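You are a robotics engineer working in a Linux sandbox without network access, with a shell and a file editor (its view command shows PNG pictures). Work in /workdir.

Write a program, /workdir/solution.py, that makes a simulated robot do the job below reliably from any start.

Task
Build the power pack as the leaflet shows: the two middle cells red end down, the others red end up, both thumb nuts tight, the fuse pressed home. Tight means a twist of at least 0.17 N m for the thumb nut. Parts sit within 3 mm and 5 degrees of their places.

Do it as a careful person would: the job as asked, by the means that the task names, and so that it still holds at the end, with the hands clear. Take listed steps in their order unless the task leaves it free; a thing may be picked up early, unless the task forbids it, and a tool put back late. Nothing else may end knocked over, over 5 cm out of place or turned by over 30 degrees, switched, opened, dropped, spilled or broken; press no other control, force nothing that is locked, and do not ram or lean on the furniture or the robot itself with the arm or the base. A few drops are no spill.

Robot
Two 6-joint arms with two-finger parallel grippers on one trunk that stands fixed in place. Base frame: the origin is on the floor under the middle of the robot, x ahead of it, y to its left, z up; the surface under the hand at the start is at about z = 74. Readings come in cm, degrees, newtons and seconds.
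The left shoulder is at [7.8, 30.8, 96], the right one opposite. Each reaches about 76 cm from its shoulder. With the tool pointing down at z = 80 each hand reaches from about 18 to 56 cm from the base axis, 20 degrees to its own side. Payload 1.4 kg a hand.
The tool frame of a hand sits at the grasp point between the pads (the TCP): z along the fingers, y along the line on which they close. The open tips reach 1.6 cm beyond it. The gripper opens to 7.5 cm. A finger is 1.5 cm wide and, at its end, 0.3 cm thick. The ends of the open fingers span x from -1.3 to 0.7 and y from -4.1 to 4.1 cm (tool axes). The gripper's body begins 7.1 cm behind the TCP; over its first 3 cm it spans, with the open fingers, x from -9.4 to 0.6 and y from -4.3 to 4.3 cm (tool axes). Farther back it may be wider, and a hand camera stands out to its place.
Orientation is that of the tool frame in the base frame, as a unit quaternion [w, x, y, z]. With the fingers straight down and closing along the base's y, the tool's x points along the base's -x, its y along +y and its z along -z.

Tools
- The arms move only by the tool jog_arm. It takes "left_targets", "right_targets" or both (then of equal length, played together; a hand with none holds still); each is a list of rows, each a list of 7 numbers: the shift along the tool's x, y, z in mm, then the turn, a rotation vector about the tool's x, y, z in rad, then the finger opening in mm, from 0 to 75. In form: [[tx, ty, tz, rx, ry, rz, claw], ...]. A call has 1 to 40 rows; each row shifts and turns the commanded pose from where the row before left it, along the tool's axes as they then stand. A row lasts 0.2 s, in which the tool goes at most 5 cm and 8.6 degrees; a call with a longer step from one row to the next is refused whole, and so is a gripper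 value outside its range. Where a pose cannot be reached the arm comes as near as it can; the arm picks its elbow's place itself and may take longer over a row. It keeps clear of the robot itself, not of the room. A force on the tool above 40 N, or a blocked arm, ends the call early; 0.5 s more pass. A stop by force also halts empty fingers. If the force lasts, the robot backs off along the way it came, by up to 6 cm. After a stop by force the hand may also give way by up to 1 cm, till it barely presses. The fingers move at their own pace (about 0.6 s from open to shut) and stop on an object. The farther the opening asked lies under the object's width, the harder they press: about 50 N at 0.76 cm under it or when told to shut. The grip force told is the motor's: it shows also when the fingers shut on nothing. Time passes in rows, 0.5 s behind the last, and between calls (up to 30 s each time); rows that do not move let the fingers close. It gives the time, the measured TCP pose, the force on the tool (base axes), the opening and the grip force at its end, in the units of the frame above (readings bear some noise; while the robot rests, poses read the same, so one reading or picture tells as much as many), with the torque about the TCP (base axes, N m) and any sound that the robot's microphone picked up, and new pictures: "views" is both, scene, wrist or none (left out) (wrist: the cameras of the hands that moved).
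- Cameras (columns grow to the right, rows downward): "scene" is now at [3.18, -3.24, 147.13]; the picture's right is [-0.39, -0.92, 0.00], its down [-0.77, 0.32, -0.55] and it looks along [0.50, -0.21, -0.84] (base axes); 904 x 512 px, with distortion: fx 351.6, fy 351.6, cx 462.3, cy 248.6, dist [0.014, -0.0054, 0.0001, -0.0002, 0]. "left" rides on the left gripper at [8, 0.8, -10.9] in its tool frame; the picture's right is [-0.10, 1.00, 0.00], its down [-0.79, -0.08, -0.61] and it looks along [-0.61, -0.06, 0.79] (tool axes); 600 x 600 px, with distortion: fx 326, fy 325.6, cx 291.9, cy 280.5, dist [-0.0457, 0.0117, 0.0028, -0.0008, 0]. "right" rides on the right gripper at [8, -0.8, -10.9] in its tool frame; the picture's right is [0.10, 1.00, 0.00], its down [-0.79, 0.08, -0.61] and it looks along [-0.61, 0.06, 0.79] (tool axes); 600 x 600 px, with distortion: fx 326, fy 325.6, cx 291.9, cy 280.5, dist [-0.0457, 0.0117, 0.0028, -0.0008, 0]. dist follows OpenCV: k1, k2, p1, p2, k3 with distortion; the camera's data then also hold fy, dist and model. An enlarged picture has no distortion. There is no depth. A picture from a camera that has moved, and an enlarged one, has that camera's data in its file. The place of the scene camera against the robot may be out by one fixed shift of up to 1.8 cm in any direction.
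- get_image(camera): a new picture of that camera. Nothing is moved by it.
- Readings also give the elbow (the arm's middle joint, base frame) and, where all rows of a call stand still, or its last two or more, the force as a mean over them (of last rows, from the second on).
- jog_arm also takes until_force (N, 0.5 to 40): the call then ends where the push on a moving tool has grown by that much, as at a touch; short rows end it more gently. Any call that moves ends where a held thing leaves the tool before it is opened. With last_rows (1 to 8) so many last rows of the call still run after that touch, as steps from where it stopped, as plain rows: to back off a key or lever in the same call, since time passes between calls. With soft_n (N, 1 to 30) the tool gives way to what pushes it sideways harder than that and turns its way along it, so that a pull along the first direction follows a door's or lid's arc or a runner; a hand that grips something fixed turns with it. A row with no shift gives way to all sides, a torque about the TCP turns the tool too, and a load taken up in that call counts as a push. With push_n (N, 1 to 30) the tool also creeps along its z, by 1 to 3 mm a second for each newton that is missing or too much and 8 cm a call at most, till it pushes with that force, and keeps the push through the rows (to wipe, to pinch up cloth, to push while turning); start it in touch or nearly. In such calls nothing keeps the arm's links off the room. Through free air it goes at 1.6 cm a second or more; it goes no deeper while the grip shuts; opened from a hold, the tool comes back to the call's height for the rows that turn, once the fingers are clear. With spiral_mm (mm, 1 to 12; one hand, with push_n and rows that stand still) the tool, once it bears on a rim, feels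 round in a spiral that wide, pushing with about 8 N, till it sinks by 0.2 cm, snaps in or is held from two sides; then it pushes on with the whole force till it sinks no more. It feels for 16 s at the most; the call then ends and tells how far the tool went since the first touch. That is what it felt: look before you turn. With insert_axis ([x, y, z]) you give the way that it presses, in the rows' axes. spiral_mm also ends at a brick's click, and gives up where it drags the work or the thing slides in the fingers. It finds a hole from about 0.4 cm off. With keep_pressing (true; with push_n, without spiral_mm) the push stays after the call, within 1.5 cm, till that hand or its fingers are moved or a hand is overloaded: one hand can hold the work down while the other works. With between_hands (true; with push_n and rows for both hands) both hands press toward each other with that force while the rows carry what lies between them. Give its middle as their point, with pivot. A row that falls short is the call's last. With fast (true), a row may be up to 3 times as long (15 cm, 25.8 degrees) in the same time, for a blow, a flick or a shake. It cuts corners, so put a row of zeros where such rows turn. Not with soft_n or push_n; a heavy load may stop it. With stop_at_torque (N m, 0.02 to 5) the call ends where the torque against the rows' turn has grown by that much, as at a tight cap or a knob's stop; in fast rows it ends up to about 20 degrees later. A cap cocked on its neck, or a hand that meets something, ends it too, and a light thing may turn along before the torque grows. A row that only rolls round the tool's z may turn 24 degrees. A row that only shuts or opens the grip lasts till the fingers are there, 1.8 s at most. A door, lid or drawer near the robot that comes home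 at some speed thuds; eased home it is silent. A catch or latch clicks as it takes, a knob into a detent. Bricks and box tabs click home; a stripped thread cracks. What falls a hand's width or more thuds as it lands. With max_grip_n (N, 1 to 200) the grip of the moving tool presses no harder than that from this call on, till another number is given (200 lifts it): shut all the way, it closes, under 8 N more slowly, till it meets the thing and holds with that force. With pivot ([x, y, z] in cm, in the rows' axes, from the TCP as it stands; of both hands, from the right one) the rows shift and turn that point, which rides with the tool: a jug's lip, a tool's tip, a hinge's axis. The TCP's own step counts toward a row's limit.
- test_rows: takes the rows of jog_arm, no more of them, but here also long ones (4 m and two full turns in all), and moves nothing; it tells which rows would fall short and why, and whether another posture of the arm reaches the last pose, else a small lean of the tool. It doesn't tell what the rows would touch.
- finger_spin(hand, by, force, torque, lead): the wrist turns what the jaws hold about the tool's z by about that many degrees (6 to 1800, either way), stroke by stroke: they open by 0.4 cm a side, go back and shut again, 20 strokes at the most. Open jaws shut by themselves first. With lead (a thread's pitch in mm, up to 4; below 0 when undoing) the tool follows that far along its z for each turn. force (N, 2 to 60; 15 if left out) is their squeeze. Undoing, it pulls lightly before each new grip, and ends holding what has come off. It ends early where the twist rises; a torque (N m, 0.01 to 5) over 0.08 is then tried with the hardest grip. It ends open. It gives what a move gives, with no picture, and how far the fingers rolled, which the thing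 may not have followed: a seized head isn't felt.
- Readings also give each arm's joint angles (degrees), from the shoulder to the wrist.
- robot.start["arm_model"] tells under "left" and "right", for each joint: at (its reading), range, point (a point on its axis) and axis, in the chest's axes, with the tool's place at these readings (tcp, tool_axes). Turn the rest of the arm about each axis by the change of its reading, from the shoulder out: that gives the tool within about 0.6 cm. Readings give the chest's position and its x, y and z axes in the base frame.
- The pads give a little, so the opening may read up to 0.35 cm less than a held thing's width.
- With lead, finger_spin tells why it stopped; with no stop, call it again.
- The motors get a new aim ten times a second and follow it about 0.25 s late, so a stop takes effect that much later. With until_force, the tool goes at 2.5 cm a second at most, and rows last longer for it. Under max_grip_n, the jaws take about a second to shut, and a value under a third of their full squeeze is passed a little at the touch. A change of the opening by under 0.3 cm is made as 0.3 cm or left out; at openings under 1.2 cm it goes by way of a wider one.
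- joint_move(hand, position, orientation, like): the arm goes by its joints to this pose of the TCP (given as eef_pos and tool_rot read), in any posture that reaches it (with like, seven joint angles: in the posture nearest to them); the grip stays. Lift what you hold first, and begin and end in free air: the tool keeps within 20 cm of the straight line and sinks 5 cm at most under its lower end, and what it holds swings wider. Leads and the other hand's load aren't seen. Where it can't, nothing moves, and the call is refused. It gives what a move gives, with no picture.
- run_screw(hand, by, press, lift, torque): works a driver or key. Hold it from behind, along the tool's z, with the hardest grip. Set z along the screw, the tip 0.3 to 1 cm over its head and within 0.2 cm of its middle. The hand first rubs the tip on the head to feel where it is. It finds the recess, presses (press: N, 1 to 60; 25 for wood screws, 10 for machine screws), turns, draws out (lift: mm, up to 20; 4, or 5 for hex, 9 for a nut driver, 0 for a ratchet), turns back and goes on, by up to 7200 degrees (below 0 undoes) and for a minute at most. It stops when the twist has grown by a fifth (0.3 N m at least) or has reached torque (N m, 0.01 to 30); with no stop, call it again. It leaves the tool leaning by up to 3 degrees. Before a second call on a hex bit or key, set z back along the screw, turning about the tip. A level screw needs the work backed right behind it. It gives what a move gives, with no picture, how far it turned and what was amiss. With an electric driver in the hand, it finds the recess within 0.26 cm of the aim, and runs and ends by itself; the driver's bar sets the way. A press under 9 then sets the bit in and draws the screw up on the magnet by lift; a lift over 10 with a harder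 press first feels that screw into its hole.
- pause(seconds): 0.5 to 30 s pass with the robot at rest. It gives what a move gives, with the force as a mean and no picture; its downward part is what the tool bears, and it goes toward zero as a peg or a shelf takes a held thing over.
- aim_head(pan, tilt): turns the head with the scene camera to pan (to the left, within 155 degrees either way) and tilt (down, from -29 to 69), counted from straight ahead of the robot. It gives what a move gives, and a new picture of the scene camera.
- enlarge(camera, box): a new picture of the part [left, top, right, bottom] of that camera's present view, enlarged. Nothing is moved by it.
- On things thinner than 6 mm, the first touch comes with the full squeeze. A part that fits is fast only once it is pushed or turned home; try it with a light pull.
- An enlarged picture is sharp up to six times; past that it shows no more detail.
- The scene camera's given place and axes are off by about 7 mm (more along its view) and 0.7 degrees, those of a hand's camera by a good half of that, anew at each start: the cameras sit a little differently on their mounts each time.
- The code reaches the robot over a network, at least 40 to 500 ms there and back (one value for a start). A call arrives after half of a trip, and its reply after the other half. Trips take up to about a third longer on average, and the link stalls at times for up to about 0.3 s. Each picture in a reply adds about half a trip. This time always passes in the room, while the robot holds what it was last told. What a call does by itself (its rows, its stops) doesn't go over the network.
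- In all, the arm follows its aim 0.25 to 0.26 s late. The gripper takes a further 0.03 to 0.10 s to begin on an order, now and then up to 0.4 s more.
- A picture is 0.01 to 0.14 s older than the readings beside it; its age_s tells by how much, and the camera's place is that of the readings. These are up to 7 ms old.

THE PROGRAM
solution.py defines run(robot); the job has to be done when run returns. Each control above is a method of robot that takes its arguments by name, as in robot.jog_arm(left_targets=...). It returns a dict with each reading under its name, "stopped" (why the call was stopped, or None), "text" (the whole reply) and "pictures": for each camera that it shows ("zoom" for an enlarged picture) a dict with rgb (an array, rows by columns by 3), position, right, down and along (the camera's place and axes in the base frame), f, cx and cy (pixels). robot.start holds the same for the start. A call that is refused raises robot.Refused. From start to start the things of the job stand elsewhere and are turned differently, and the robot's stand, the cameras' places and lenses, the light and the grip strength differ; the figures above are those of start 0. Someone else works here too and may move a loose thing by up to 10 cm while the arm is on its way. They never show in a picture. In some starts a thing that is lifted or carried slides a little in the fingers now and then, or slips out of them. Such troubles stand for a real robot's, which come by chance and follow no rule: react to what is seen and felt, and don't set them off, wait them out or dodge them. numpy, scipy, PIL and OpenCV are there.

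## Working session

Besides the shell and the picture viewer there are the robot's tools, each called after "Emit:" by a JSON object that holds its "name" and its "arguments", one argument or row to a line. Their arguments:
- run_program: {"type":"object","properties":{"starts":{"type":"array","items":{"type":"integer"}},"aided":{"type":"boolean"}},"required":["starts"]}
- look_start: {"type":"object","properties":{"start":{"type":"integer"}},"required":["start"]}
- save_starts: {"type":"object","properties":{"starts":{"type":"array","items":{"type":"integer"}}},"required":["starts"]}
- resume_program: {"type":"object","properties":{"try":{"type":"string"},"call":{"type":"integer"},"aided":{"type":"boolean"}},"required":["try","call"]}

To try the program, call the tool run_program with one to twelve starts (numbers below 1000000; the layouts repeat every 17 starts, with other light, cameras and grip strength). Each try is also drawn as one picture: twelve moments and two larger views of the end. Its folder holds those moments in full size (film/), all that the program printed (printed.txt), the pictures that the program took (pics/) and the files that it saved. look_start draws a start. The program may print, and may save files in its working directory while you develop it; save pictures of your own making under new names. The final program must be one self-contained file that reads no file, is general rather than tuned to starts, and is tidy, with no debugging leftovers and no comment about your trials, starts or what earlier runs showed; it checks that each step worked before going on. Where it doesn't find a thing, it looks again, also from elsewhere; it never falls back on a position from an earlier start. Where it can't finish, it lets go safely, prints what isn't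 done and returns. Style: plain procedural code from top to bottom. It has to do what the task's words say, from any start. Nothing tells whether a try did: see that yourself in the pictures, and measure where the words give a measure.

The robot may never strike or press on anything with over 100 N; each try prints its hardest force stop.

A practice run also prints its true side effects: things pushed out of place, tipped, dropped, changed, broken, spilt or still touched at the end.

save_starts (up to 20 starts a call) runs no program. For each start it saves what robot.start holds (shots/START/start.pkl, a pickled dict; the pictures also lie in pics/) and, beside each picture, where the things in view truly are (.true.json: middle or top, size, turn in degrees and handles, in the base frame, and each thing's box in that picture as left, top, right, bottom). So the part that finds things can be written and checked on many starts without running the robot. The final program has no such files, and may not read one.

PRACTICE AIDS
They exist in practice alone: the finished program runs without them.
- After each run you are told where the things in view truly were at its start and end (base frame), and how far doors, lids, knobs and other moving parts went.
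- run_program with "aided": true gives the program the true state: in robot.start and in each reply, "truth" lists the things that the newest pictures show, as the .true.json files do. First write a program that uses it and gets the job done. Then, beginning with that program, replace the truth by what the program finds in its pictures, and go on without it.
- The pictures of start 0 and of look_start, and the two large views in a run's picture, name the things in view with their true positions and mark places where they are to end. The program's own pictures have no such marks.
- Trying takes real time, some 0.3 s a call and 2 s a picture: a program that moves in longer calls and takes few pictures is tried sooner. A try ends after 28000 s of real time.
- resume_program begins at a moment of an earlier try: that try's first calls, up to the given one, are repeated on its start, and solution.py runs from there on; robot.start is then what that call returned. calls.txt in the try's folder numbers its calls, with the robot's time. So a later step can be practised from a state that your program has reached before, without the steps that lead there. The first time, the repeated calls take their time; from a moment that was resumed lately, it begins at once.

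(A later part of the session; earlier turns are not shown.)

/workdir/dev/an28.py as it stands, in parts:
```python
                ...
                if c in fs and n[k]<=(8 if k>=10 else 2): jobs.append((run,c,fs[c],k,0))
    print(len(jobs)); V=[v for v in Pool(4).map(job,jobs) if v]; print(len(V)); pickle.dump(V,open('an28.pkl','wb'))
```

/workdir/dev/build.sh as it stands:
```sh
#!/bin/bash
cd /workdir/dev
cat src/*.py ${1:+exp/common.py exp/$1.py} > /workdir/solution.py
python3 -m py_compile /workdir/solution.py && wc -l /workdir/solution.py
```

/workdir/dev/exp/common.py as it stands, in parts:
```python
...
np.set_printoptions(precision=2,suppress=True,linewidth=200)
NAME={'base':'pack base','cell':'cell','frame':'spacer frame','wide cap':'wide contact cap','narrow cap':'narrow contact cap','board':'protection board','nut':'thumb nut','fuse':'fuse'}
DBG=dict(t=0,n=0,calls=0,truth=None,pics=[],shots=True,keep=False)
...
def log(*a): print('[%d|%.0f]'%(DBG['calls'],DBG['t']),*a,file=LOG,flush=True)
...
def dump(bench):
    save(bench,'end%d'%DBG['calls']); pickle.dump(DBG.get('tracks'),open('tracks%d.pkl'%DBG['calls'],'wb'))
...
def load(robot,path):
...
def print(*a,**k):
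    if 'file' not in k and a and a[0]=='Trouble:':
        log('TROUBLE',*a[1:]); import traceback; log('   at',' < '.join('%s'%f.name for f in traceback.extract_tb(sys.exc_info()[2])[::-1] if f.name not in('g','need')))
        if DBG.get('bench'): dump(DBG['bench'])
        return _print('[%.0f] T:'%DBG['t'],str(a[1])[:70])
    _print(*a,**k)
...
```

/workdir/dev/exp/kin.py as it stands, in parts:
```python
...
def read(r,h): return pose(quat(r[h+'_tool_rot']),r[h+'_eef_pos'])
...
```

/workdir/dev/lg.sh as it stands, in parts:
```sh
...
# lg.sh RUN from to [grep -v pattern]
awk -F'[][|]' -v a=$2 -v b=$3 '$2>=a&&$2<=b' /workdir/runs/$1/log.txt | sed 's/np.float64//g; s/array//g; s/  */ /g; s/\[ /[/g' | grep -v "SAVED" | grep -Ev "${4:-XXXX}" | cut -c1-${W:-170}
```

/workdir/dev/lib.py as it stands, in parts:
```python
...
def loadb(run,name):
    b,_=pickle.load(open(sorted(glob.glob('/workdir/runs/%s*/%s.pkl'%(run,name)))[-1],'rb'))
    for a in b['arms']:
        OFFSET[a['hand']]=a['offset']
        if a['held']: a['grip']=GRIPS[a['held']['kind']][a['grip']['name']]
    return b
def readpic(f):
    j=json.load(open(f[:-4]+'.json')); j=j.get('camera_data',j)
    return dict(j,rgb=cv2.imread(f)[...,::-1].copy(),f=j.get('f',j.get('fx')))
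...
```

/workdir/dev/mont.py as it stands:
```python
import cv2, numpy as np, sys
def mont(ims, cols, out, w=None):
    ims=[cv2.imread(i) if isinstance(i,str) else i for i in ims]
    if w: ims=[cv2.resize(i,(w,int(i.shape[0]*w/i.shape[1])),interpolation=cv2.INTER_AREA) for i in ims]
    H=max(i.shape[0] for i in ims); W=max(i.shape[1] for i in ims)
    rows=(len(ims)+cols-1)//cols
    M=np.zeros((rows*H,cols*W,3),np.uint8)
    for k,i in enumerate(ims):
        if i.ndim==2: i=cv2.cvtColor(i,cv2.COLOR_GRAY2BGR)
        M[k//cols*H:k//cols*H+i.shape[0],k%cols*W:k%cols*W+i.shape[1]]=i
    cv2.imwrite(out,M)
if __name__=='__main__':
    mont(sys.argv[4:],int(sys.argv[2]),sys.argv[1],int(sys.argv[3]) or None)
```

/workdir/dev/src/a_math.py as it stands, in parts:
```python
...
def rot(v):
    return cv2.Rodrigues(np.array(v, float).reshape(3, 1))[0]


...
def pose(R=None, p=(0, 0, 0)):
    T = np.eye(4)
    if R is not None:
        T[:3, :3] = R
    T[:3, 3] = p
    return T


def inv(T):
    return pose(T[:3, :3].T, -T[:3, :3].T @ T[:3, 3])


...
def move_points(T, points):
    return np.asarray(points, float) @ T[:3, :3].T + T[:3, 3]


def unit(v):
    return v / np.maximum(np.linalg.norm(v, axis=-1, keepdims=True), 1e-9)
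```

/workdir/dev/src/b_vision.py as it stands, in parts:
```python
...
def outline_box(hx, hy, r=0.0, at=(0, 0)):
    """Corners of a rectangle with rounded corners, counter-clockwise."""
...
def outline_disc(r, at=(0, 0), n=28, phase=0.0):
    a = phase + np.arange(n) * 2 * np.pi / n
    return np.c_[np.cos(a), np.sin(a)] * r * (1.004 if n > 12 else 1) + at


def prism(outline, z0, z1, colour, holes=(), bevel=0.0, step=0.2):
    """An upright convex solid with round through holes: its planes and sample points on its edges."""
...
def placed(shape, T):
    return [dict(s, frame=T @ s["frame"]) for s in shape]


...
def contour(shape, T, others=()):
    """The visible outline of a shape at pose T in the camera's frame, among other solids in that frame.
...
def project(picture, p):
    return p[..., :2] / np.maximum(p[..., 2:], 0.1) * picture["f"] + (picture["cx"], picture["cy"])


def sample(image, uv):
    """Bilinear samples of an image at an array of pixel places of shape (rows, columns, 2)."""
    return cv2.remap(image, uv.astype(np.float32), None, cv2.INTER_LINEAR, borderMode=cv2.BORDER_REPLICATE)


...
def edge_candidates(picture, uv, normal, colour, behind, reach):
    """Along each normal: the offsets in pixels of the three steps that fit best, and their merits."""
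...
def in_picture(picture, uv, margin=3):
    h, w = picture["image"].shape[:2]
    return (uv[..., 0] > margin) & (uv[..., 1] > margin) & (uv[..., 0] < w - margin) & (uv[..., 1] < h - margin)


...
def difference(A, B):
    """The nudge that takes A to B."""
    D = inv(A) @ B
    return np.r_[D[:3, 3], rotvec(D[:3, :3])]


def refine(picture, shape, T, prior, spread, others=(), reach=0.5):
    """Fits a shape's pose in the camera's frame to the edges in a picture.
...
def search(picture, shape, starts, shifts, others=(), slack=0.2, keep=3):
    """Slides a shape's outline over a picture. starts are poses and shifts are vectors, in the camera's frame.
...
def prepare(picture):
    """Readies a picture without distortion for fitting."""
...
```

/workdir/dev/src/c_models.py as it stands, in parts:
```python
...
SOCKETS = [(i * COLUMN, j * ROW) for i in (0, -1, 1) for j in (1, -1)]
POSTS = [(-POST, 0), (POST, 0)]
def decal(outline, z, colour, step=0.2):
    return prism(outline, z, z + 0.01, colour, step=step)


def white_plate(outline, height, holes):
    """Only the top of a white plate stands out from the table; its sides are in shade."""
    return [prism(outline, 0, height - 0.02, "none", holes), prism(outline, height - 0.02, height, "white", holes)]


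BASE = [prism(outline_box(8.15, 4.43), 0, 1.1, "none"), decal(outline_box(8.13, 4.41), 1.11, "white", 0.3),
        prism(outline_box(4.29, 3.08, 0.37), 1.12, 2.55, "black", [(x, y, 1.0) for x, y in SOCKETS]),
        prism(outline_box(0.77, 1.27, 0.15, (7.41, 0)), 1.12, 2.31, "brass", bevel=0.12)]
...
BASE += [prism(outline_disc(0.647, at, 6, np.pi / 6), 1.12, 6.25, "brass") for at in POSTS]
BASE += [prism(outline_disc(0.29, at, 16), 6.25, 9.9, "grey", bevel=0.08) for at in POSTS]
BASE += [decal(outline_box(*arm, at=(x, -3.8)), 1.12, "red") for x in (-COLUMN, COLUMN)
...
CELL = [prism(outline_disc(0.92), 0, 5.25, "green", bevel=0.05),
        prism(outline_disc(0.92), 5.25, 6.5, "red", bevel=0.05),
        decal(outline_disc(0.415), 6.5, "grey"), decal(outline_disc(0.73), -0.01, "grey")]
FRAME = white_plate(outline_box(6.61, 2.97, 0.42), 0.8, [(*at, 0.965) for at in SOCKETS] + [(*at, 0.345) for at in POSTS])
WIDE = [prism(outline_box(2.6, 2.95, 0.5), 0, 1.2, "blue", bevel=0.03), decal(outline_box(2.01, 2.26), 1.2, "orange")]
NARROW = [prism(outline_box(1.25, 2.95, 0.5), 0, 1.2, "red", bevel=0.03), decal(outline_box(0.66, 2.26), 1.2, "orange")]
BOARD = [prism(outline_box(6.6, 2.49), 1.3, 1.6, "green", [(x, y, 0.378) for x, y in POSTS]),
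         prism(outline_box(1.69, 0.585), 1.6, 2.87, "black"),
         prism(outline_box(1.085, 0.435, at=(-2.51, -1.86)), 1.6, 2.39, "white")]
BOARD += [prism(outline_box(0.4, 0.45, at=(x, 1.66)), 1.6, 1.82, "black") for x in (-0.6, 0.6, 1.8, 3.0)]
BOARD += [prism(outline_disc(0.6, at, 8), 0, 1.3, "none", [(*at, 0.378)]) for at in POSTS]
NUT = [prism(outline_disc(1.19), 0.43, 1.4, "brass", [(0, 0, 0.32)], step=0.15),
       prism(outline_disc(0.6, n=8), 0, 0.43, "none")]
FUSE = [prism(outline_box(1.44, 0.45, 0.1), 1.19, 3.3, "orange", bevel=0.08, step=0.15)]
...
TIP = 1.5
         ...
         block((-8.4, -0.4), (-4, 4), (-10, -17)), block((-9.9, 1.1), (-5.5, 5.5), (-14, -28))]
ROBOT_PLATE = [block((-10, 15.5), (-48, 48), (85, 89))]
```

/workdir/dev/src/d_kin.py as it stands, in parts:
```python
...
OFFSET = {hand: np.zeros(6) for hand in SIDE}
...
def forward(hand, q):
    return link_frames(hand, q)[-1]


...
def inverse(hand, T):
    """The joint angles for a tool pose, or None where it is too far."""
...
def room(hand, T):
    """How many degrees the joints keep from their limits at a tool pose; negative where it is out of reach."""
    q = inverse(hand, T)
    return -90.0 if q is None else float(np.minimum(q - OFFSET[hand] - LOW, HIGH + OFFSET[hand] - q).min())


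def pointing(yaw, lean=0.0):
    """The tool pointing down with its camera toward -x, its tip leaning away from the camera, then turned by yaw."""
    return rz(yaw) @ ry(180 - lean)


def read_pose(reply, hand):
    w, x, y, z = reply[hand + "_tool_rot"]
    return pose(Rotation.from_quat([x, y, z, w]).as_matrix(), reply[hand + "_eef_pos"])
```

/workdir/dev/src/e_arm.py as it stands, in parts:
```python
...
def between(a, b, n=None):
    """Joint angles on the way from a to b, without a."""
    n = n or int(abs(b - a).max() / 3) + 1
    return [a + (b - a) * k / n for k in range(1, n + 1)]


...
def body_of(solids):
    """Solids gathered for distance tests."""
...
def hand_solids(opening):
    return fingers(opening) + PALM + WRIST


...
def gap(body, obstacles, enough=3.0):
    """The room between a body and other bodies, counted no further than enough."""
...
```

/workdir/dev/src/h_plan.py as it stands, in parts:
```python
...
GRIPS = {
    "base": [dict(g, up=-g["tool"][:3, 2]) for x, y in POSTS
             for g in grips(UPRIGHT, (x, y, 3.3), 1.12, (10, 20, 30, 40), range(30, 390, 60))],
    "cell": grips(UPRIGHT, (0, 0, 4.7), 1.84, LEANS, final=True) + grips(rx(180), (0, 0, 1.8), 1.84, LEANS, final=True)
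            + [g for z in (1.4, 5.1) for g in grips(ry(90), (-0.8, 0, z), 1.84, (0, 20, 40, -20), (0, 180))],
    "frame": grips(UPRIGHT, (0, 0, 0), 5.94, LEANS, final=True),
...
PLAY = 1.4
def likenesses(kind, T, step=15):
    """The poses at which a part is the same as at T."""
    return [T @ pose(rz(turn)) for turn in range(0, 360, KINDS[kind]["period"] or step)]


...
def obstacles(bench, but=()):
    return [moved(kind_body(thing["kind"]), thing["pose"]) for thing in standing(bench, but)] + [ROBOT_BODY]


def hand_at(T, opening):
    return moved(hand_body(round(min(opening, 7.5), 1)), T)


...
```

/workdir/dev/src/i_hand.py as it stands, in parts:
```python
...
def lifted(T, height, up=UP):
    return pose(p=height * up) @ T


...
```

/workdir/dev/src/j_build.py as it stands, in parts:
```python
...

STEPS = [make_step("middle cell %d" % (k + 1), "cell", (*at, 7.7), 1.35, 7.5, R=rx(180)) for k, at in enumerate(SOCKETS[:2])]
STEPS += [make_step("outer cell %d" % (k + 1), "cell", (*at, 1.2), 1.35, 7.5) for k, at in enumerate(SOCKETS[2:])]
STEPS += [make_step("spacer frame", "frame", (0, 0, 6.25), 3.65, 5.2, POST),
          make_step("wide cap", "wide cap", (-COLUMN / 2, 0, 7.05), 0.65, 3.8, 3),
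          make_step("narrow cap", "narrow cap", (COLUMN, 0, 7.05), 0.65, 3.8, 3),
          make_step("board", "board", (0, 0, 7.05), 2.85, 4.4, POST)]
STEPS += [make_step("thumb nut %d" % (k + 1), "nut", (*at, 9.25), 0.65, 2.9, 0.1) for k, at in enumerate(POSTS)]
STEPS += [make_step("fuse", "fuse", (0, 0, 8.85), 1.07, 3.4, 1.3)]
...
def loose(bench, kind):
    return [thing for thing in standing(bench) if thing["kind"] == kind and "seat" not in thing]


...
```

```bash
cd /workdir/dev; cat > an29.py <<'E'
from lib import *
from scipy.spatial import cKDTree
V=pickle.load(open('an28.pkl','rb'))
for v in V: v['pic']=prepare(readpic(v['f']))
import collections; print(collections.Counter((v['run'][4:],v['k']) for v in V if v['k']>=10))
P0=dict(px=8.13,py=4.41,pz=1.11,kx=4.29,ky=3.08,kz=2.55,post=5.61,hexr=.647,rod=.29,rodz=9.9,cr=.92,cred=5.25,ctop=6.5,fx=6.61,fy=2.97,fz=.8,wx=2.6,wy=2.95,wz=1.2,nx=1.25,
 bx=6.6,by=2.49,b0=1.3,b1=1.6,hx=1.69,hy=.585,hz=2.87,jx=1.085,jy=.435,jax=-2.51,jay=-1.86,jz=2.39,qx=.4,qy=.45,qay=1.66,qz=1.82,nr=1.19,n0=.43,n1=1.4,nh=.32)
def shapes(p):
    g=type('g',(),p); PO=[(-g.post,0),(g.post,0)]
    B=[prism(outline_box(g.px+.02,g.py+.02),0,g.pz-.01,"none"),decal(outline_box(g.px,g.py),g.pz,"white",.3),prism(outline_box(g.kx,g.ky,.37),1.12,g.kz,"black",[(x,y,1.0) for x,y in SOCKETS]),BASE[3]]
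    B+=BASE[4:10]+[prism(outline_disc(g.hexr,at,6,np.pi/6),1.12,6.25,"brass") for at in PO]+[prism(outline_disc(g.rod,at,16),6.25,g.rodz,"grey",bevel=.08) for at in PO]+BASE[14:]
    C=[prism(outline_disc(g.cr),0,g.cred,"green",bevel=.05),prism(outline_disc(g.cr),g.cred,g.ctop,"red",bevel=.05),decal(outline_disc(.415),g.ctop,"grey"),CELL[3]]
    F=white_plate(outline_box(g.fx,g.fy,.42),g.fz,[(*at,.965) for at in SOCKETS]+[(*at,.345) for at in POSTS])
    W=[prism(outline_box(g.wx,g.wy,.5),0,g.wz,"blue",bevel=.03),decal(outline_box(2.01,2.26),g.wz,"orange")]
    N=[prism(outline_box(g.nx,g.wy,.5),0,g.wz,"red",bevel=.03),decal(outline_box(.66,2.26),g.wz,"orange")]
    D=[prism(outline_box(g.bx,g.by),g.b0,g.b1,"green",[(x,y,.378) for x,y in POSTS]),prism(outline_box(g.hx,g.hy),g.b1,g.hz,"black"),prism(outline_box(g.jx,g.jy,at=(g.jax,g.jay)),g.b1,g.jz,"white")]
    D+=[prism(outline_box(g.qx,g.qy,at=(x,g.qay)),g.b1,g.qz,"black") for x in (-.6,.6,1.8,3.0)]+BOARD[7:]
    U=[prism(outline_disc(g.nr),g.n0,g.n1,"brass",[(0,0,g.nh)],step=.15),NUT[1]]
    return {'base':B,'cell':C,'frame':F,'wide cap':W,'narrow cap':N,'board':D,'nut':U,'fuse':FUSE}
OWN={'base':'px py pz kx ky kz post hexr rod rodz','cell':'cr cred ctop','frame':'fx fy fz','wide cap':'wx wy wz','narrow cap':'nx wy wz','board':'bx by b0 b1 hx hy hz jx jy jax jay jz qx qy qay qz','nut':'nr n0 n1 nh','fuse':''}
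names=list(P0); idx={n:i for i,n in enumerate(names)}; prior=[.1]*len(names); x=list(P0.values())
for n in ('px','py','pz'): prior[idx[n]]=.01
def var(key,s):
    if key not in idx: idx[key]=len(prior); prior.append(s); x.append(0.)
    return idx[key]
for v in V:
    v['parts']=[('base',np.eye(4),None)]
    for j,(kind,seat) in enumerate(v['seats']):
        run=v['run']; s={'nut':(.015,.015,.3,1e-4),'cell':(.07,.07,.03,1e-4)}.get(kind,(.06,.06,.04,.008))
        vs=[var((run,j,a)+((v['call'],) if kind=='nut' and a==2 else ()),s[a]) for a in range(4)]
        if kind=='nut': seat=pose(seat[:3,:3],(*seat[:2,3],9.0))
        v['parts'].append((kind,seat,vs))
x=np.array(x); x0=x.copy(); prior=np.array(prior)
for it in range(5):
    p=dict(zip(names,x)); S=shapes(p); D={n:shapes({**p,n:p[n]+1e-3}) for n in names}
    A=np.diag(np.r_[1/prior**2,1]); b=np.r_[(x0-x)/prior**2,0]; rs=[]
    for v in V:
        pic=v['pic']; poses=[seat if vs is None else pose(p=x[vs[:3]])@seat@pose(rot([0,0,x[vs[3]]])) for kind,seat,vs in v['parts']]
        allS=[placed(S[k],P) for (k,_,_),P in zip(v['parts'],poses)]
        if it==0:
            for j,(k,seat,vs) in enumerate(v['parts']):
                if k=='nut':
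                    c=[refine(pic,S[k],v['T']@lifted(seat,h),v['T']@lifted(seat,h),(.01,.01,.1,.01,.01,.01),[],.15) for h in (-.35,-.15,.05,.25)]
                    x[vs[2]]=(inv(v['T'])@max(c,key=lambda f:f[1])[0])[2,3]-9; poses[j]=lifted(seat,x[vs[2]]); allS[j]=placed(S[k],poses[j])
        T,s,n=refine(pic,sum(allS,[]),v['T'],v['T'],(1,1,1,2,2,2),[],reach=.2); v['T']=T
        JP,JD,Rr,Ww=[],[],[],[]
        for j,((kind,seat,vs),P) in enumerate(zip(v['parts'],poses)):
            G=placed(sum(allS[:j]+allS[j+1:],[]),T)
            try: pts,out,c,bh=contour(allS[j],T,G)
            except ValueError: continue
            q=move_points(T,pts); uv=project(pic,q); k=in_picture(pic,uv)
            if k.sum()<3: continue
            pts,out,c,bh,q,uv=[a[k] for a in (pts,out,c,bh,q,uv)]
            nr=unit(project(pic,q+.01*out@T[:3,:3].T)-uv); off,m=edge_candidates(pic,uv,nr,c,bh,5); sig=max(1.2,.04*pic['f']/T[2,3])
            w=m*np.exp(-.5*(off/sig)**2); r=off[np.arange(len(w)),w.argmax(1)]; w=w.max(1); w=w/(w+.15)
            g=pic['f']/q[:,2:]*np.c_[nr,-(nr*q[:,:2]).sum(1)/q[:,2]]@T[:3,:3]; Jd=np.zeros((len(r),len(x)+1))
            for n in OWN[kind].split():
                p2=contour(placed(D[n][kind],P),T,[])[0]; d,i=cKDTree(p2).query(pts); Jd[:,idx[n]]=np.where(d<.004,((p2[i]-pts)*g).sum(1)/1e-3,0)
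            if vs is not None: Jd[:,vs[:3]]=g; Jd[:,vs[3]]=np.cross(pts-P[:3,3],g)@P[:3,2]
            L=lambda s:sample(pic['image'],(uv+s*nr)[None])[0].sum(1)
            Jd[:,-1]=np.tanh(3*np.log((L(3)+20)/(L(-3)+20)))
            JP.append(np.c_[g,np.cross(pts,g)]); JD.append(Jd); Rr.append(r); Ww.append(w*.2)
        Jp,Jd,r,w=map(np.concatenate,(JP,JD,Rr,Ww)); W=w[:,None]
        Hpd=Jp.T@(W*Jd); X=np.linalg.solve(Jp.T@(W*Jp)+1e-3*np.eye(6),Hpd)
        A+=Jd.T@(W*Jd)-Hpd.T@X; b+=Jd.T@(w*r)-X.T@(Jp.T@(w*r)); rs.append(np.sqrt((w*r*r).sum()/w.sum()))
    d=np.linalg.solve(A,b); x+=d[:-1]
    print(it,'rms %.3f bias %.2f'%(np.mean(rs),d[-1]),flush=True)
sd=np.sqrt(np.diag(np.linalg.inv(A)))
print(' '.join('%s %.2f>%.3f(%.3f)'%(n,P0[n],x[i],sd[i]) for i,n in enumerate(names)))
for run in sorted({v['run'] for v in V}):
    print(run,[(j,np.r_[[x[idx[(run,j,a)]] for a in range(3)]].round(2).tolist()) for j in range(6,10) if (run,j,0) in idx])
    for j in (10,11): print('  nut',[(k[3],round(.35+x[i],2)) for k,i in idx.items() if isinstance(k,tuple) and len(k)==4 and k[:2]==(run,j) and sd[i]<.1])
E
time OMP_NUM_THREADS=1 python3 an29.py | sed 's/np.float64//g'
```

```text
Counter({('start2', 13): 8, ('start2', 14): 8, ('start6', 11): 8, ('start6', 12): 8, ('start14', 11): 8, ('start2', 12): 7, ('start1', 15): 5, ('start14', 10): 5, ('start14', 12): 5, ('start6', 14): 3, ('start1', 14): 1, ('start2', 10): 1, ('start2', 11): 1, ('start6', 10): 1, ('start6', 13): 1})
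0 rms 0.812 bias -0.08
1 rms 0.681 bias -0.10
2 rms 0.658 bias -0.10
3 rms 0.651 bias -0.10
4 rms 0.645 bias -0.11
px 8.13>8.110(0.003) py 4.41>4.400(0.002) pz 1.11>1.047(0.005) kx 4.29>4.288(0.002) ky 3.08>3.076(0.002) kz 2.55>2.545(0.006) post 5.61>5.616(0.002) hexr 0.65>0.650(0.002) rod 0.29>0.299(0.001) rodz 9.90>9.801(0.007) cr 0.92>0.915(0.001) cred 5.25>5.279(0.009) ctop 6.50>6.502(0.008) fx 6.61>6.606(0.004) fy 2.97>2.989(0.002) fz 0.80>0.710(0.014) wx 2.60>2.601(0.003) wy 2.95>2.959(0.002) wz 1.20>1.196(0.008) nx 1.25>1.249(0.003) bx 6.60>6.587(0.003) by 2.49>2.484(0.002) b0 1.30>1.221(0.009) b1 1.60>1.520(0.008) hx 1.69>1.686(0.002) hy 0.58>0.586(0.002) hz 2.87>2.803(0.009) jx 1.08>1.087(0.003) jy 0.43>0.440(0.002) jax -2.51>-2.508(0.003) jay -1.86>-1.845(0.002) jz 2.39>2.301(0.010) qx 0.40>0.400(0.001) qy 0.45>0.447(0.002) qay 1.66>1.654(0.002) qz 1.82>1.755(0.009) nr 1.19>1.205(0.002) n0 0.43>0.325(0.037) n1 1.40>1.290(0.036) nh 0.32>0.342(0.003)
034_start1 [(6, [0.0, 0.0, 0.0]), (7, [0.0, 0.0, 0.0]), (8, [-0.0, 0.0, 0.0]), (9, [-0.02, -0.0, -0.0])]
  nut [(506, (0.02)), (509, (0.03)), (511, (0.03)), (513, (0.04)), (522, (0.01))]
  nut [(401, (0.64)), (506, (0.05)), (509, (0.05)), (511, (0.05)), (513, (0.05)), (522, (0.07))]
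034_start14 [(6, [-0.03, 0.04, -0.08]), (7, [-0.03, 0.02, -0.02]), (8, [-0.0, -0.02, 0.04]), (9, [0.02, -0.03, 0.02])]
  nut [(554, (0.57)), (560, (0.52)), (565, (0.45)), (571, (0.39)), (578, (0.33))]
  nut []
034_start2 [(6, [-0.03, 0.01, -0.04]), (7, [0.0, 0.01, 0.03]), (8, [-0.02, 0.01, -0.04]), (9, [0.02, -0.03, 0.05])]
  nut [(280, (0.65)), (286, (0.58)), (291, (0.51)), (296, (0.44)), (301, (0.38)), (311, (0.27)), (316, (0.21)), (381, (0.03)), (384, (0.04)), (386, (0.04)), (388, (0.04)), (392, (0.04)), (394, (0.04)), (398, (0.04)), (400, (0.04)), (417, (0.03))]
  nut [(411, (0.6)), (417, (0.6)), (423, (0.6)), (430, (0.54)), (435, (0.47)), (440, (0.41)), (445, (0.35)), (450, (0.28))]
034_start6 [(6, [0.03, 0.03, -0.02]), (7, [0.0, 0.0, -0.01]), (8, [0.01, 0.02, -0.03]), (9, [0.04, -0.01, 0.02])]
  nut [(370, (0.66)), (376, (0.59)), (381, (0.53)), (386, (0.46)), (391, (0.4)), (396, (0.34)), (401, (0.28)), (406, (0.21)), (486, (0.04))]
  nut [(488, (0.58)), (494, (0.56)), (500, (0.5))]
real	3m21.324s
user	3m16.755s
sys	0m0.630s
```

```bash
cd /workdir/dev
python3 - <<'E'
import re
p='/workdir/dev/src/c_models.py'; s=open(p).read()
s=s.replace('prism(outline_box(8.15, 4.43), 0, 1.1, "none"), decal(outline_box(8.13, 4.41), 1.11, "white", 0.3)','prism(outline_box(8.13, 4.42), 0, 1.1, "none"), decal(outline_box(8.115, 4.405), 1.11, "white", 0.3)')
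s=s.replace('1.12, 2.55, "black"','1.12, 2.6, "black"').replace('outline_disc(0.29, at, 16), 6.25, 9.9,','outline_disc(0.3, at, 16), 6.25, 9.87,')
s=s.replace('prism(outline_box(6.6, 2.49), 1.3, 1.6','prism(outline_box(6.59, 2.485), 1.3, 1.6').replace('at=(-2.51, -1.86)','at=(-2.51, -1.85)')
s=s.replace('prism(outline_disc(1.19), 0.43, 1.4, "brass", [(0, 0, 0.32)]','prism(outline_disc(1.205), 0.43, 1.39, "brass", [(0, 0, 0.34)]')
s=s.replace('outline_box(6.61, 2.97, 0.42)','outline_box(6.61, 2.985, 0.42)')
open(p,'w').write(s)
p='/workdir/dev/src/j_build.py'; s=open(p).read()
s=s.replace('(*at, 7.7), 1.35','(*at, 7.75), 1.35').replace('(*at, 1.2), 1.35','(*at, 1.25), 1.35').replace('(0, 0, 6.25), 3.65','(0, 0, 6.22), 3.65')
s=s.replace('0, 7.05), 0.65, 3.8','0, 7.1), 0.65, 3.8').replace('(*at, 9.25), 0.65','(*at, 9.25), 0.62')
open(p,'w').write(s)
E
cat > exp/probe.py <<'E'
def run(robot):
    hand='right'; A=read_pose(robot.start,hand); out=[]; t0=time.time()
    def row(A,B):
        d=difference(A,B); return [*(10*d[:3]).tolist(),*d[3:].tolist(),50.]
    cases=list(itertools.product((-14,-30,2),(75.5,79.5,85),(0,25,-20),range(-150,181,30)))
    for y,z,lean,yaw in cases:
        R=pointing(yaw,lean); xs=[x for x in np.arange(34,11,-1.) if room(hand,pose(R,(x,y,z)))>1]
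        if len(xs)<3 or xs[-1]>27: continue
        qs=between(inverse(hand,A),inverse(hand,pose(R,(xs[0],y,z+6))),12)
        Ts=[A]+[forward(hand,q) for q in qs]+[pose(R,(x,y,z)) for x in xs]
        try: r=robot.test_rows(right_targets=[row(a,b) for a,b in zip(Ts,Ts[1:])])
        except robot.Refused as e: r=dict(text='REFUSED '+str(e))
        out.append(dict(y=y,z=z,lean=lean,yaw=yaw,xs=xs,text=r['text']))
    pickle.dump(out,open('probe.pkl','wb')); print(len(out)); print([o['text'][:400] for o in out[:3]])
E
./build.sh probe
```

```text
2186 /workdir/solution.py
```

Emit:
{"name": "run_program", "arguments": {
  "starts": [0]
}}

```text
start 0: the program ran to its end; ended at 55 s after 236 calls; force stops 0; side effects: none; picture: runs/035_start0/film.png
truly, at the start (base frame, cm): pack base middle [49.3, -1.8, 78.9], turned -88.0 degrees; cell middle [55.1, 30.1, 77.2], turned -114.0 degrees; cell middle [55.4, 16.2, 77.6], turned -85.0 degrees; cell middle [61.6, -5.3, 77.2], turned -59.0 degrees; cell middle [49.6, 20.3, 77.6], turned -85.0 degrees; cell middle [50.0, 15.7, 77.6], turned -85.0 degrees; cell middle [35.2, 14.9, 77.2], turned -122.0 degrees; spacer frame middle [42.1, 16.6, 74.4], turned -90.0 degrees; wide contact cap middle [35.0, -27.5, 74.6], turned -86.0 degrees; narrow contact cap middle [60.2, -35.5, 74.6], turned -81.0 degrees; protection board middle [43.4, -33.5, 75.4], turned -89.0 degrees; thumb nut middle [39.4, -1.3, 74.7], turned -172.0 degrees; thumb nut middle [38.4, -16.9, 74.7], turned 147.0 degrees; fuse middle [53.7, -41.5, 74.4], turned -51.0 degrees; blue plug middle [38.1, 41.5, 74.6], turned -90.0 degrees; white plug middle [37.9, 37.0, 74.6], turned -90.0 degrees
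truly, at the end (base frame, cm): pack base middle [49.3, -1.8, 78.9], turned -88.0 degrees; cell middle [55.1, 30.1, 77.2], turned -114.0 degrees; cell middle [55.4, 16.2, 77.6], turned -85.0 degrees; cell middle [61.6, -5.3, 77.2], turned -59.0 degrees; cell middle [49.6, 20.3, 77.6], turned -85.0 degrees; cell middle [50.0, 15.7, 77.6], turned -85.0 degrees; cell middle [35.2, 14.9, 77.2], turned -122.0 degrees; spacer frame middle [42.1, 16.6, 74.4], turned -90.0 degrees; wide contact cap middle [35.0, -27.5, 74.6], turned -86.0 degrees; narrow contact cap middle [60.2, -35.5, 74.6], turned -81.0 degrees; protection board middle [43.4, -33.5, 75.4], turned -89.0 degrees; thumb nut middle [39.4, -1.3, 74.7], turned -172.0 degrees; thumb nut middle [38.4, -16.9, 74.7], turned 147.0 degrees; fuse middle [53.7, -41.5, 74.4], turned -51.0 degrees; blue plug middle [38.1, 41.5, 74.6], turned -90.0 degrees; white plug middle [37.9, 37.0, 74.6], turned -90.0 degrees
236
["right hand would fall short: row 26, 27, 28, 29, 30, 31, 32, 33, 34 (row 26: the arm would meet the robot's body; short by 1.2 cm and 0.0 degrees; no clear posture reaches the last pose from here)", "right hand would fall short: row 28, 29, 30, 31, 32, 33, 34, 35 (row 28: the arm would meet the robot's body; short by 1.1 cm and 0.0 degrees; no clear posture reaches the last pose from here)", "right hand would fall short: row 31, 32, 33, 34, 35 (row 31: the arm would meet the robot's body; short by 1.1 cm and 0.0 degrees; no clear posture reaches the last pose from here)"]
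```

```bash
cd /workdir/dev; cat > an30.py <<'E'
from lib import *
import re,collections
out=pickle.load(open('/workdir/runs/035_start0/probe.pkl','rb')); D=[]
why=collections.Counter()
for o in out:
    m=re.search(r'\(row (\d+): ([^;]*); short by ([\d.]+) cm',o['text']); why[m.group(2) if m else o['text'][:40]]+=1
    if not m: D.append((o,o['xs'][-1],False)); continue
    k=int(m.group(1))-13
    if 'body' in m.group(2) and k>0: D.append((o,o['xs'][k]+min(float(m.group(3)),1),True))
print(why); pickle.dump(D,open('an30.pkl','wb'))
def signed(points,lo,hi):
    d=np.maximum(lo-points,points-hi); return (np.linalg.norm(np.maximum(d,0),axis=1)+np.minimum(d.max(1),0))
S=hand_solids(5.0); P=[body_of([s])['points'] for s in S]
for y in (-14,-30,2):
  for z in (75.5,79.5,85):
    for lean in (0,25,-20):
        l=[]
        for o,x,hit in D:
            if (o['y'],o['z'],o['lean'])==(y,z,lean):
                T=pose(pointing(o['yaw'],lean),(x,y,z)); g=[signed(move_points(T,p),np.array([-10,-48,85]),np.array([15.5,48,89])).min() for p in P]
                l.append('%d:%s%.1f/%.1f#%d'%(o['yaw'],'' if hit else '<',x,min(g),np.argmin(g)))
        if y!=2: print(y,z,lean,' '.join(l))
E
python3 an30.py
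```

```text
Counter({"the arm would meet the robot's body": 221, 'joint 4 at its end (1 is at the shoulder)': 11, 'every row is in reach': 4})
-14 75.5 0 -60:22.0/-0.8#7 -30:20.0/-1.9#8 0:17.0/-1.9#8 30:20.0/-1.9#8 60:22.0/-0.8#7 90:22.7/1.8#10 120:26.5/1.5#10 150:27.6/1.0#6
-14 75.5 25 -60:25.4/1.3#7 -30:29.7/1.4#7 0:31.0/1.8#7 30:29.0/1.1#7 60:23.6/0.1#10 90:22.7/1.5#5 120:24.9/1.8#6
-14 75.5 -20 -90:22.7/1.7#10 -60:21.0/0.1#7 -30:18.6/-2.0#7 0:15.7/-2.0#7 30:18.6/-2.0#7 60:21.4/0.5#7 90:22.7/1.7#10 120:26.6/-1.1#10 150:28.0/-1.7#10
-14 79.5 0 -60:22.0/-0.3#7 -30:20.0/-0.3#7 0:17.0/-0.3#7 30:20.0/-0.3#7 60:22.0/-0.3#7 90:22.7/1.5#5 120:26.5/1.6#6 150:27.6/1.0#6
-14 79.5 25 -60:24.5/-0.6#7 -30:28.4/-1.1#7 0:30.0/-0.2#7 30:28.0/-1.5#7 60:23.5/-1.6#7 90:22.7/1.5#5 120:23.0/0.3#6
-14 79.5 -20 -90:22.7/1.5#2 -60:21.0/1.5#2 -30:19.0/1.3#7 0:17.0/1.3#7 30:19.0/1.3#7 60:21.4/1.9#5 90:22.7/1.5#5 120:27.4/0.4#10 150:29.0/-0.0#6
-14 85 0 -60:20.6/0.7#1 -30:19.0/0.6#1 0:17.0/0.8#1 30:19.0/0.6#4 60:20.6/0.7#4 90:20.9/0.7#4 120:21.6/-0.1#4 150:20.9/-0.5#4
-14 85 25 -60:<23.0/0.1#7 -30:19.5/-0.4#1 0:17.6/-0.3#1 30:19.5/-0.4#4 60:20.9/-0.0#4 90:21.0/0.5#4 120:21.0/0.8#4 150:20.0/0.4#4
-14 85 -20 -90:21.4/0.2#2 -60:20.6/1.4#1 -30:19.5/1.9#0 0:17.6/1.3#0 30:19.5/1.9#3 60:20.6/1.4#4 90:21.4/0.2#5 120:23.0/-1.5#6 150:22.9/-1.5#6 180:21.0/-1.5#6
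-30 75.5 0 -120:26.5/1.5#10 -90:22.7/1.8#10 -60:22.0/-0.8#7 -30:20.0/-1.9#8 0:20.6/-1.9#8 30:20.0/-1.9#8 60:22.0/-0.8#7 90:22.7/1.8#10 120:26.5/1.5#10
-30 75.5 25 -90:22.7/1.5#2 -60:25.4/1.3#7 -30:29.7/1.4#7 0:31.0/1.8#7 30:29.0/1.1#7 60:23.6/0.1#10 90:22.7/1.5#5
-30 75.5 -20 -120:26.0/-1.2#10 -90:22.7/1.7#10 -60:21.0/0.1#7 -30:18.6/-2.0#7 0:15.7/-2.0#7 30:18.6/-2.0#7 60:21.0/0.1#7 90:22.7/1.7#10 120:26.6/-1.1#10
-30 79.5 0 -120:26.5/1.6#6 -90:22.7/1.5#2 -60:22.0/-0.3#7 -30:20.0/-0.3#7 0:21.0/-0.3#7 30:20.0/-0.3#7 60:22.0/-0.3#7 90:22.7/1.5#5 120:26.5/1.6#6
-30 79.5 25 -90:22.7/1.5#2 -60:24.5/-0.6#7 -30:28.5/-1.0#7 0:30.0/-0.2#7 30:28.0/-1.5#7 60:23.5/-1.6#7 90:22.7/1.5#5
-30 79.5 -20 -120:27.0/0.3#10 -90:22.7/1.5#2 -60:21.0/1.5#2 -30:19.0/1.3#7 0:17.9/1.3#7 30:19.0/1.3#7 60:21.0/1.5#5 90:22.7/1.5#5 120:27.4/0.4#10
-30 85 0 -120:21.6/-0.1#1 -90:20.9/0.7#1 -60:20.6/0.7#1 -30:20.7/2.2#1 0:22.9/5.2#7 30:19.0/0.6#4 60:20.6/0.7#4 90:20.9/0.7#4 120:21.6/-0.1#4
-30 85 25 -90:21.0/0.5#1 -60:20.9/-0.0#1 -30:21.0/0.1#7 0:26.0/0.1#7 30:19.5/-0.4#4 60:20.9/-0.0#4 90:21.0/0.5#4
-30 85 -20 -120:23.0/-1.5#6 -90:21.4/0.2#2 -60:20.6/1.4#1 -30:19.5/1.9#0 0:18.6/2.3#0 30:19.5/1.9#3 60:20.6/1.4#4 90:21.4/0.2#5 120:23.0/-1.5#6
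```

```bash
cd /workdir/dev; cat > an31.py <<'E'
from lib import *
D=pickle.load(open('an30.pkl','rb'))
D=[d for d in D if d[2] and not (d[0]['y']==-30 and abs(d[0]['yaw'])<31 and d[0]['lean']!=25 or (d[0]['y']==-30 and d[0]['z']==85 and abs(d[0]['yaw'])<31))]
def signed(points,lo,hi):
    d=np.maximum(lo-points,points-hi); return (np.linalg.norm(np.maximum(d,0),axis=1)+np.minimum(d.max(1),0))
S=hand_solids(5.0); P=[body_of([s])['points'] for s in S]; A=np.concatenate(P)
Ts=[pose(pointing(o['yaw'],o['lean']),(x,o['y'],o['z'])) for o,x,h in D]
res=[]
for xf in (14,14.5,15,15.5,16,16.5):
  for zt in np.arange(81,87,.5):
    for zb in (60,78,81):
      if zb>=zt: continue
      g=np.array([signed(move_points(T,A),np.array([-10,-48,zb]),np.array([xf,48,zt])).min() for T in Ts]); res.append((g.std(),xf,zt,zb,g.mean(),g.min(),g.max()))
for r in sorted(res)[:5]: print(np.round(r,2))
_,xf,zt,zb,*_=min(res)
for z in (75.5,79.5,85):
    for lean in (0,25,-20):
        l=[]
        for (o,x,h),T in zip(D,Ts):
            if (o['y'],o['z'],o['lean'])==(-14,z,lean):
                g=[signed(move_points(T,p),np.array([-10,-48,zb]),np.array([xf,48,zt])).min() for p in P]; l.append('%d:%.1f/%.1f#%d'%(o['yaw'],x,min(g),np.argmin(g)))
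        print(z,lean,' '.join(l))
E
python3 an31.py
```

```text
[ 0.8  16.5  85.5  81.    0.25 -2.15  1.39]
[ 0.8  16.5  85.   81.    0.38 -1.85  1.47]
[ 0.82 16.5  84.5  81.    0.52 -1.6   1.81]
[ 0.83 16.5  86.   81.    0.1  -2.45  1.24]
[ 0.85 16.5  85.5  78.    0.21 -2.41  1.39]
75.5 0 -60:22.0/-0.8#7 -30:20.0/-0.8#7 0:17.0/-0.8#7 30:20.0/-0.8#7 60:22.0/-0.8#7 90:22.7/0.5#5 120:26.5/0.6#6 150:27.6/0.0#6
75.5 25 -60:25.4/-0.7#7 -30:29.7/-0.8#7 0:31.0/-0.2#7 30:29.0/-1.5#7 60:23.6/-2.1#7 90:22.7/0.5#5 120:24.9/0.8#6
75.5 -20 -90:22.7/0.5#2 -60:21.0/0.5#2 -30:18.6/0.4#6 0:15.7/0.2#6 30:18.6/0.4#6 60:21.4/0.9#5 90:22.7/0.5#5 120:26.6/-0.6#6 150:28.0/-1.0#9
79.5 0 -60:22.0/0.5#2 -30:20.0/0.2#2 0:17.0/-0.2#1 30:20.0/0.2#5 60:22.0/0.5#5 90:22.7/0.8#5 120:26.5/0.8#6 150:27.6/0.3#6
79.5 25 -60:24.5/-1.0#7 -30:28.4/-1.0#7 0:30.0/-0.1#7 30:28.0/-1.2#7 60:23.5/-1.7#7 90:22.7/0.6#5 120:23.0/0.8#4
79.5 -20 -90:22.7/0.5#2 -60:21.0/0.5#2 -30:19.0/0.7#1 0:17.0/0.3#0 30:19.0/0.7#4 60:21.4/0.9#5 90:22.7/0.5#5 120:27.4/0.1#6 150:29.0/-0.7#6
85 0 -60:20.6/1.1#0 -30:19.0/0.4#0 0:17.0/-0.2#0 30:19.0/0.4#3 60:20.6/1.1#3 90:20.9/1.3#3 120:21.6/1.2#3 150:20.9/0.8#3
85 25 -30:19.5/0.5#0 0:17.6/0.1#0 30:19.5/0.5#3 60:20.9/1.0#4 90:21.0/1.3#4 120:21.0/1.1#3 150:20.0/0.7#3
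85 -20 -90:21.4/1.2#1 -60:20.6/1.1#0 -30:19.5/0.7#0 0:17.6/0.1#0 30:19.5/0.7#3 60:20.6/1.1#3 90:21.4/1.2#4 120:23.0/1.0#4 150:22.9/0.8#4 180:21.0/0.5#1
```

View /workdir/runs/034_start2/film.png

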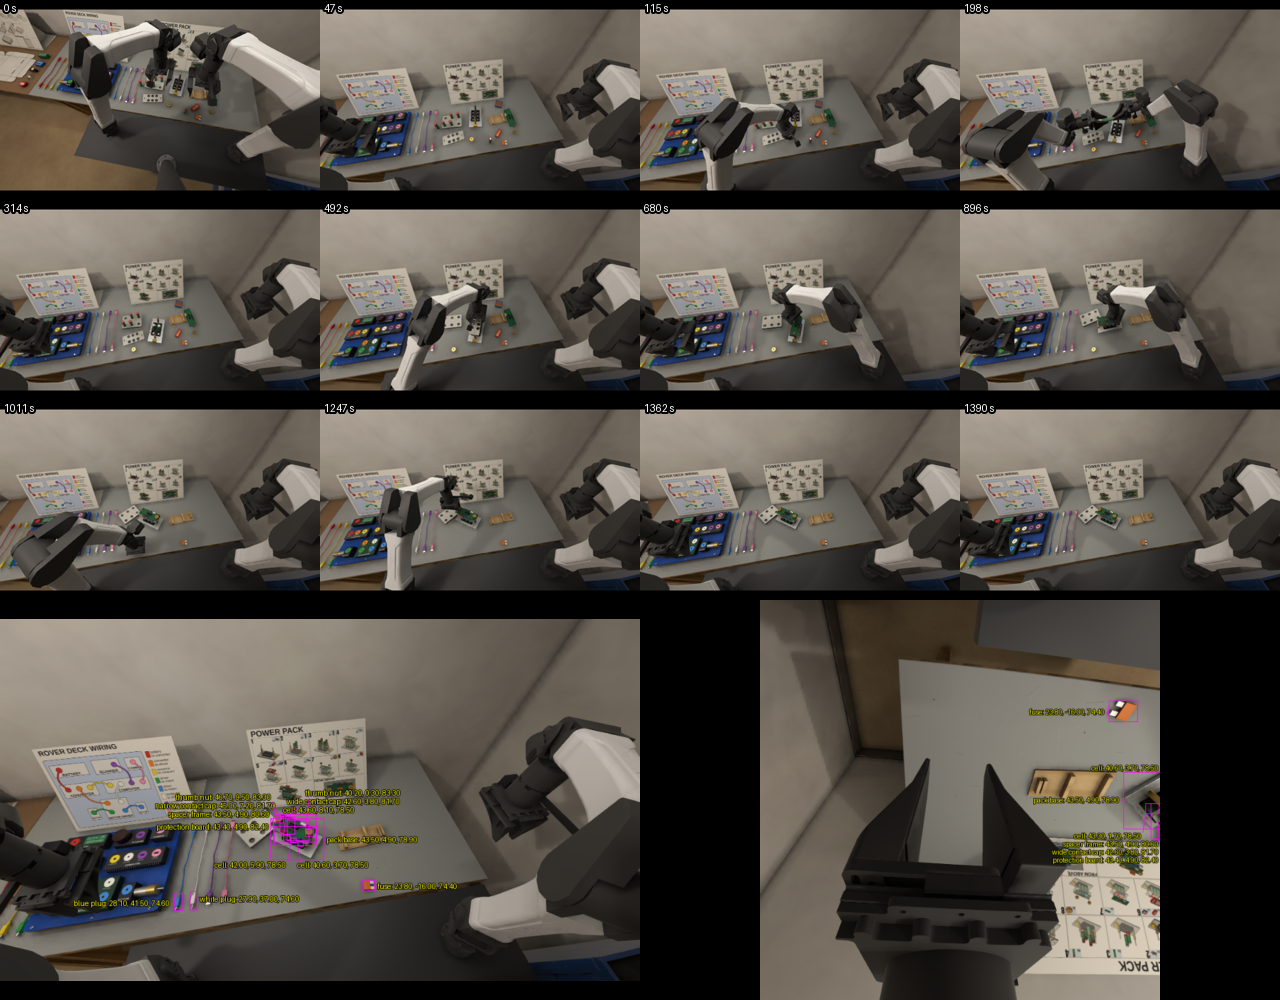

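```bash
cd /workdir/dev; cat > an31.py <<'E'
from lib import *
D=pickle.load(open('an30.pkl','rb'))
D=[d for d in D if d[2] and d[0]['y']!=-30]
def signed(points,lo,hi):
    d=np.maximum(lo-points,points-hi); return (np.linalg.norm(np.maximum(d,0),axis=-1)+np.minimum(d.max(-1),0))
t=np.linspace(0,1,9)[:,None]
def edges(c):
    c=np.array(c,float); return np.concatenate([c[i]+t*(c[j]-c[i]) for i in range(8) for j in range(i) if bin(i^j).count('1')==1])
def pts(p):
    xf,zt,zb,m,ft,fz,px,py,pz0,cd,cx,cy,cz,f2=p
    F=[(TIP,-.45,.65,.27),(-1.2,-2.7,.68,.72),(-5,-6,.7,f2),(fz,-8.8,.7,ft)]
    P=[edges([(x,s*(2.5+y),z) for z,x0,x1,th in lv for x in (x0,x1) for y in (0,th)]) for s in (-1,1) for lv in zip(F,F[1:])]
    P.append(edges([(x,y,z) for x in (px,1.2) for y in (-py,py) for z in (pz0,-10.2)]))
    P.append(edges([(x,y,z) for x in (-9.9,1.1) for y in (-5.5,5.5) for z in (-17,-28)]))
    P.append(edges([np.array([8,-.8,-10.9])+np.array([.61,0,-.79])*(cd+z)+np.array([.79,0,.61])*x+(0,y,0) for x in (-cx,cx) for y in (-cy,cy) for z in (-cz,cz)]))
    return np.array(P)
Ts=np.array([pose(pointing(o['yaw'],o['lean']),(x,o['y'],o['z'])) for o,x,h in D])
def G(p,dx=0):
    P=pts(p); W=np.einsum('nij,kpj->nkpi',Ts[:,:3,:3],P)+Ts[:,None,None,:3,3]+(dx,0,0)
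    return signed(W,np.array([-10,-48,p[2]]),np.array([p[0],48,p[1]])).min(2)-p[3]
p0=np.array([15.5,85,80,1,3.8,-7.1,-9.6,5.2,-7,2,1.5,2,1.2,2.6]); sd=np.array([1,3,5,1,1,1,.5,1,1,2,1,1,1,1])
def res(p): return np.r_[G(p).min(1)/.2,np.concatenate([np.minimum(G(p,dx).min(1),0)/.2 for dx in (2,4,7)]),(p-p0)/sd]
best=min((least_squares(res,p0+np.r_[0,a,b,np.zeros(11)],loss='soft_l1',max_nfev=25) for a,b in ((0,0),(-2,-3),(1.5,2))),key=lambda r:r.cost); p=best.x; print(best.cost,p)
g=G(p)
for z in (75.5,79.5,85):
    for lean in (0,25,-20): print(z,lean,' '.join('%d:%.1f#%d'%(o['yaw'],g[i].min(),g[i].argmin()) for i,(o,x,h) in enumerate(D) if (o['y'],o['z'],o['lean'])==(-14,z,lean)))
E
time python3 an31.py
```

```text
86.48844137089407 [17.21 86.79 81.59 -0.34  3.37 -6.48 -9.69  4.54 -6.38  2.21  0.61  0.57 -0.03  3.24]
75.5 0 -60:-0.1#2 -30:-0.2#6 0:-1.1#6 30:-0.2#6 60:-0.1#5 90:-0.0#5 120:0.1#5 150:0.1#6
75.5 25 -60:0.3#8 -30:-0.1#8 0:0.0#8 30:0.0#8 60:-0.1#8 90:-0.0#5 120:0.3#5
75.5 -20 -90:0.1#2 -60:0.1#2 -30:0.1#2 0:0.0#6 30:0.1#5 60:0.2#5 90:0.1#5 120:0.1#6 150:-0.3#6
79.5 0 -60:-0.3#2 -30:-0.4#2 0:-0.6#6 30:-0.4#5 60:-0.3#5 90:-0.0#5 120:0.1#5 150:0.1#6
79.5 25 -60:-0.0#8 -30:-0.0#8 0:-0.0#8 30:-0.0#8 60:-0.1#5 90:-0.0#5 120:-0.1#4
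79.5 -20 -90:-0.0#2 -60:-0.3#1 -30:0.2#1 0:0.2#1 30:0.2#4 60:0.1#4 90:-0.0#5 120:0.2#5 150:-0.9#6
85 0 -60:0.3#1 -30:-0.1#0 0:-0.5#0 30:-0.1#3 60:0.3#4 90:0.5#4 120:0.2#4 150:0.1#3
85 25 -30:-0.2#1 0:-0.4#0 30:-0.2#4 60:0.2#4 90:0.3#4 120:0.5#3 150:0.1#3
85 -20 -90:0.0#1 -60:0.6#1 -30:0.3#0 0:-0.4#0 30:0.3#3 60:0.6#4 90:0.0#4 120:-0.0#4 150:-0.0#4 180:-0.3#1
real	1m59.004s
user	1m44.621s
sys	0m10.665s
```

```bash
cd /workdir/dev; sed -i 's/ROBOT_PLATE = \[block((-10, 15.5), (-48, 48), (85, 89))\]/ROBOT_PLATE = [block((-10, 17), (-48, 48), (81.5, 86.5))]/' src/c_models.py; python3 - <<'E'
from lib import *
b=loadb('034_start2','t488'); f=loose(b,'fuse')[0]; print(f['pose'],OFFSET)
for hand in ('right',):
  for g in GRIPS['fuse']:
    for A in likenesses('fuse',f['pose']):
        up=A[:3,:3]@g['up']
        if up[2]>.75:
            T=A@g['tool']; body=hand_at(T,g['width']+PLAY); print(g['name'],g['lean'],inverse(hand,T).round(),round(room(hand,T)),round(gap(body,obstacles(b,[f])),1),body['low'][2].round(2))
E
```

```text
[[ -0.99   0.01   0.14  23.14]
 [  0.14   0.02   0.99 -17.83]
 [  0.01   1.    -0.02  74.03]
 [  0.     0.     0.     1.  ]] {'left': array([-0.7 ,  0.09,  0.37,  0.39, -1.37,  1.23]), 'right': array([-1.39,  0.79, -0.23,  1.95, -2.39, -1.46])}
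0 0 [ 31.  14. 152.  15.   1. 129.] -16 -0.0 73.51
1 10 [ 37.  18. 145.  26.   8. 136.] -23 0.2 73.56
2 20 [ 43.  23. 136.  37.  13. 143.] -29 0.5 73.61
3 30 [ 47.  31. 127.  49.  17. 149.] -36 0.6 73.65
4 40 [ 50.  39. 118.  60.  20. 155.] -42 0.9 73.69
5 -10 [ 24.  13. 159.   4.  -8. 122.] -8 -0.3 73.57
6 -20 [ 15.  17. 163.  -7. -17. 115.] -1 -0.9 73.61
7 -30 [  7.  24. 165. -17. -28. 107.] 6 -1.4 73.63
8 0 [ 46.  24. 137.  21.   1. -36.] 34 1.2 73.51
9 10 [ 42.  18. 145.  11.  -6. -40.] 26 0.9 73.57
10 20 [ 36.  13. 153.   2. -13. -44.] 18 0.7 73.62
11 30 [ 29.  11. 159.  -8. -22. -49.] 12 0.4 73.66
12 40 [ 22.  12. 164. -18. -33. -54.] 6 -0.1 73.7
13 -10 [ 50.  31. 128.  31.   6. -32.] 43 1.2 73.56
14 -20 [ 52.  39. 118.  41.  10. -28.] 47 1.6 73.61
15 -30 [ 54.  48. 109.  52.  14. -24.] 36 1.7 73.61
```

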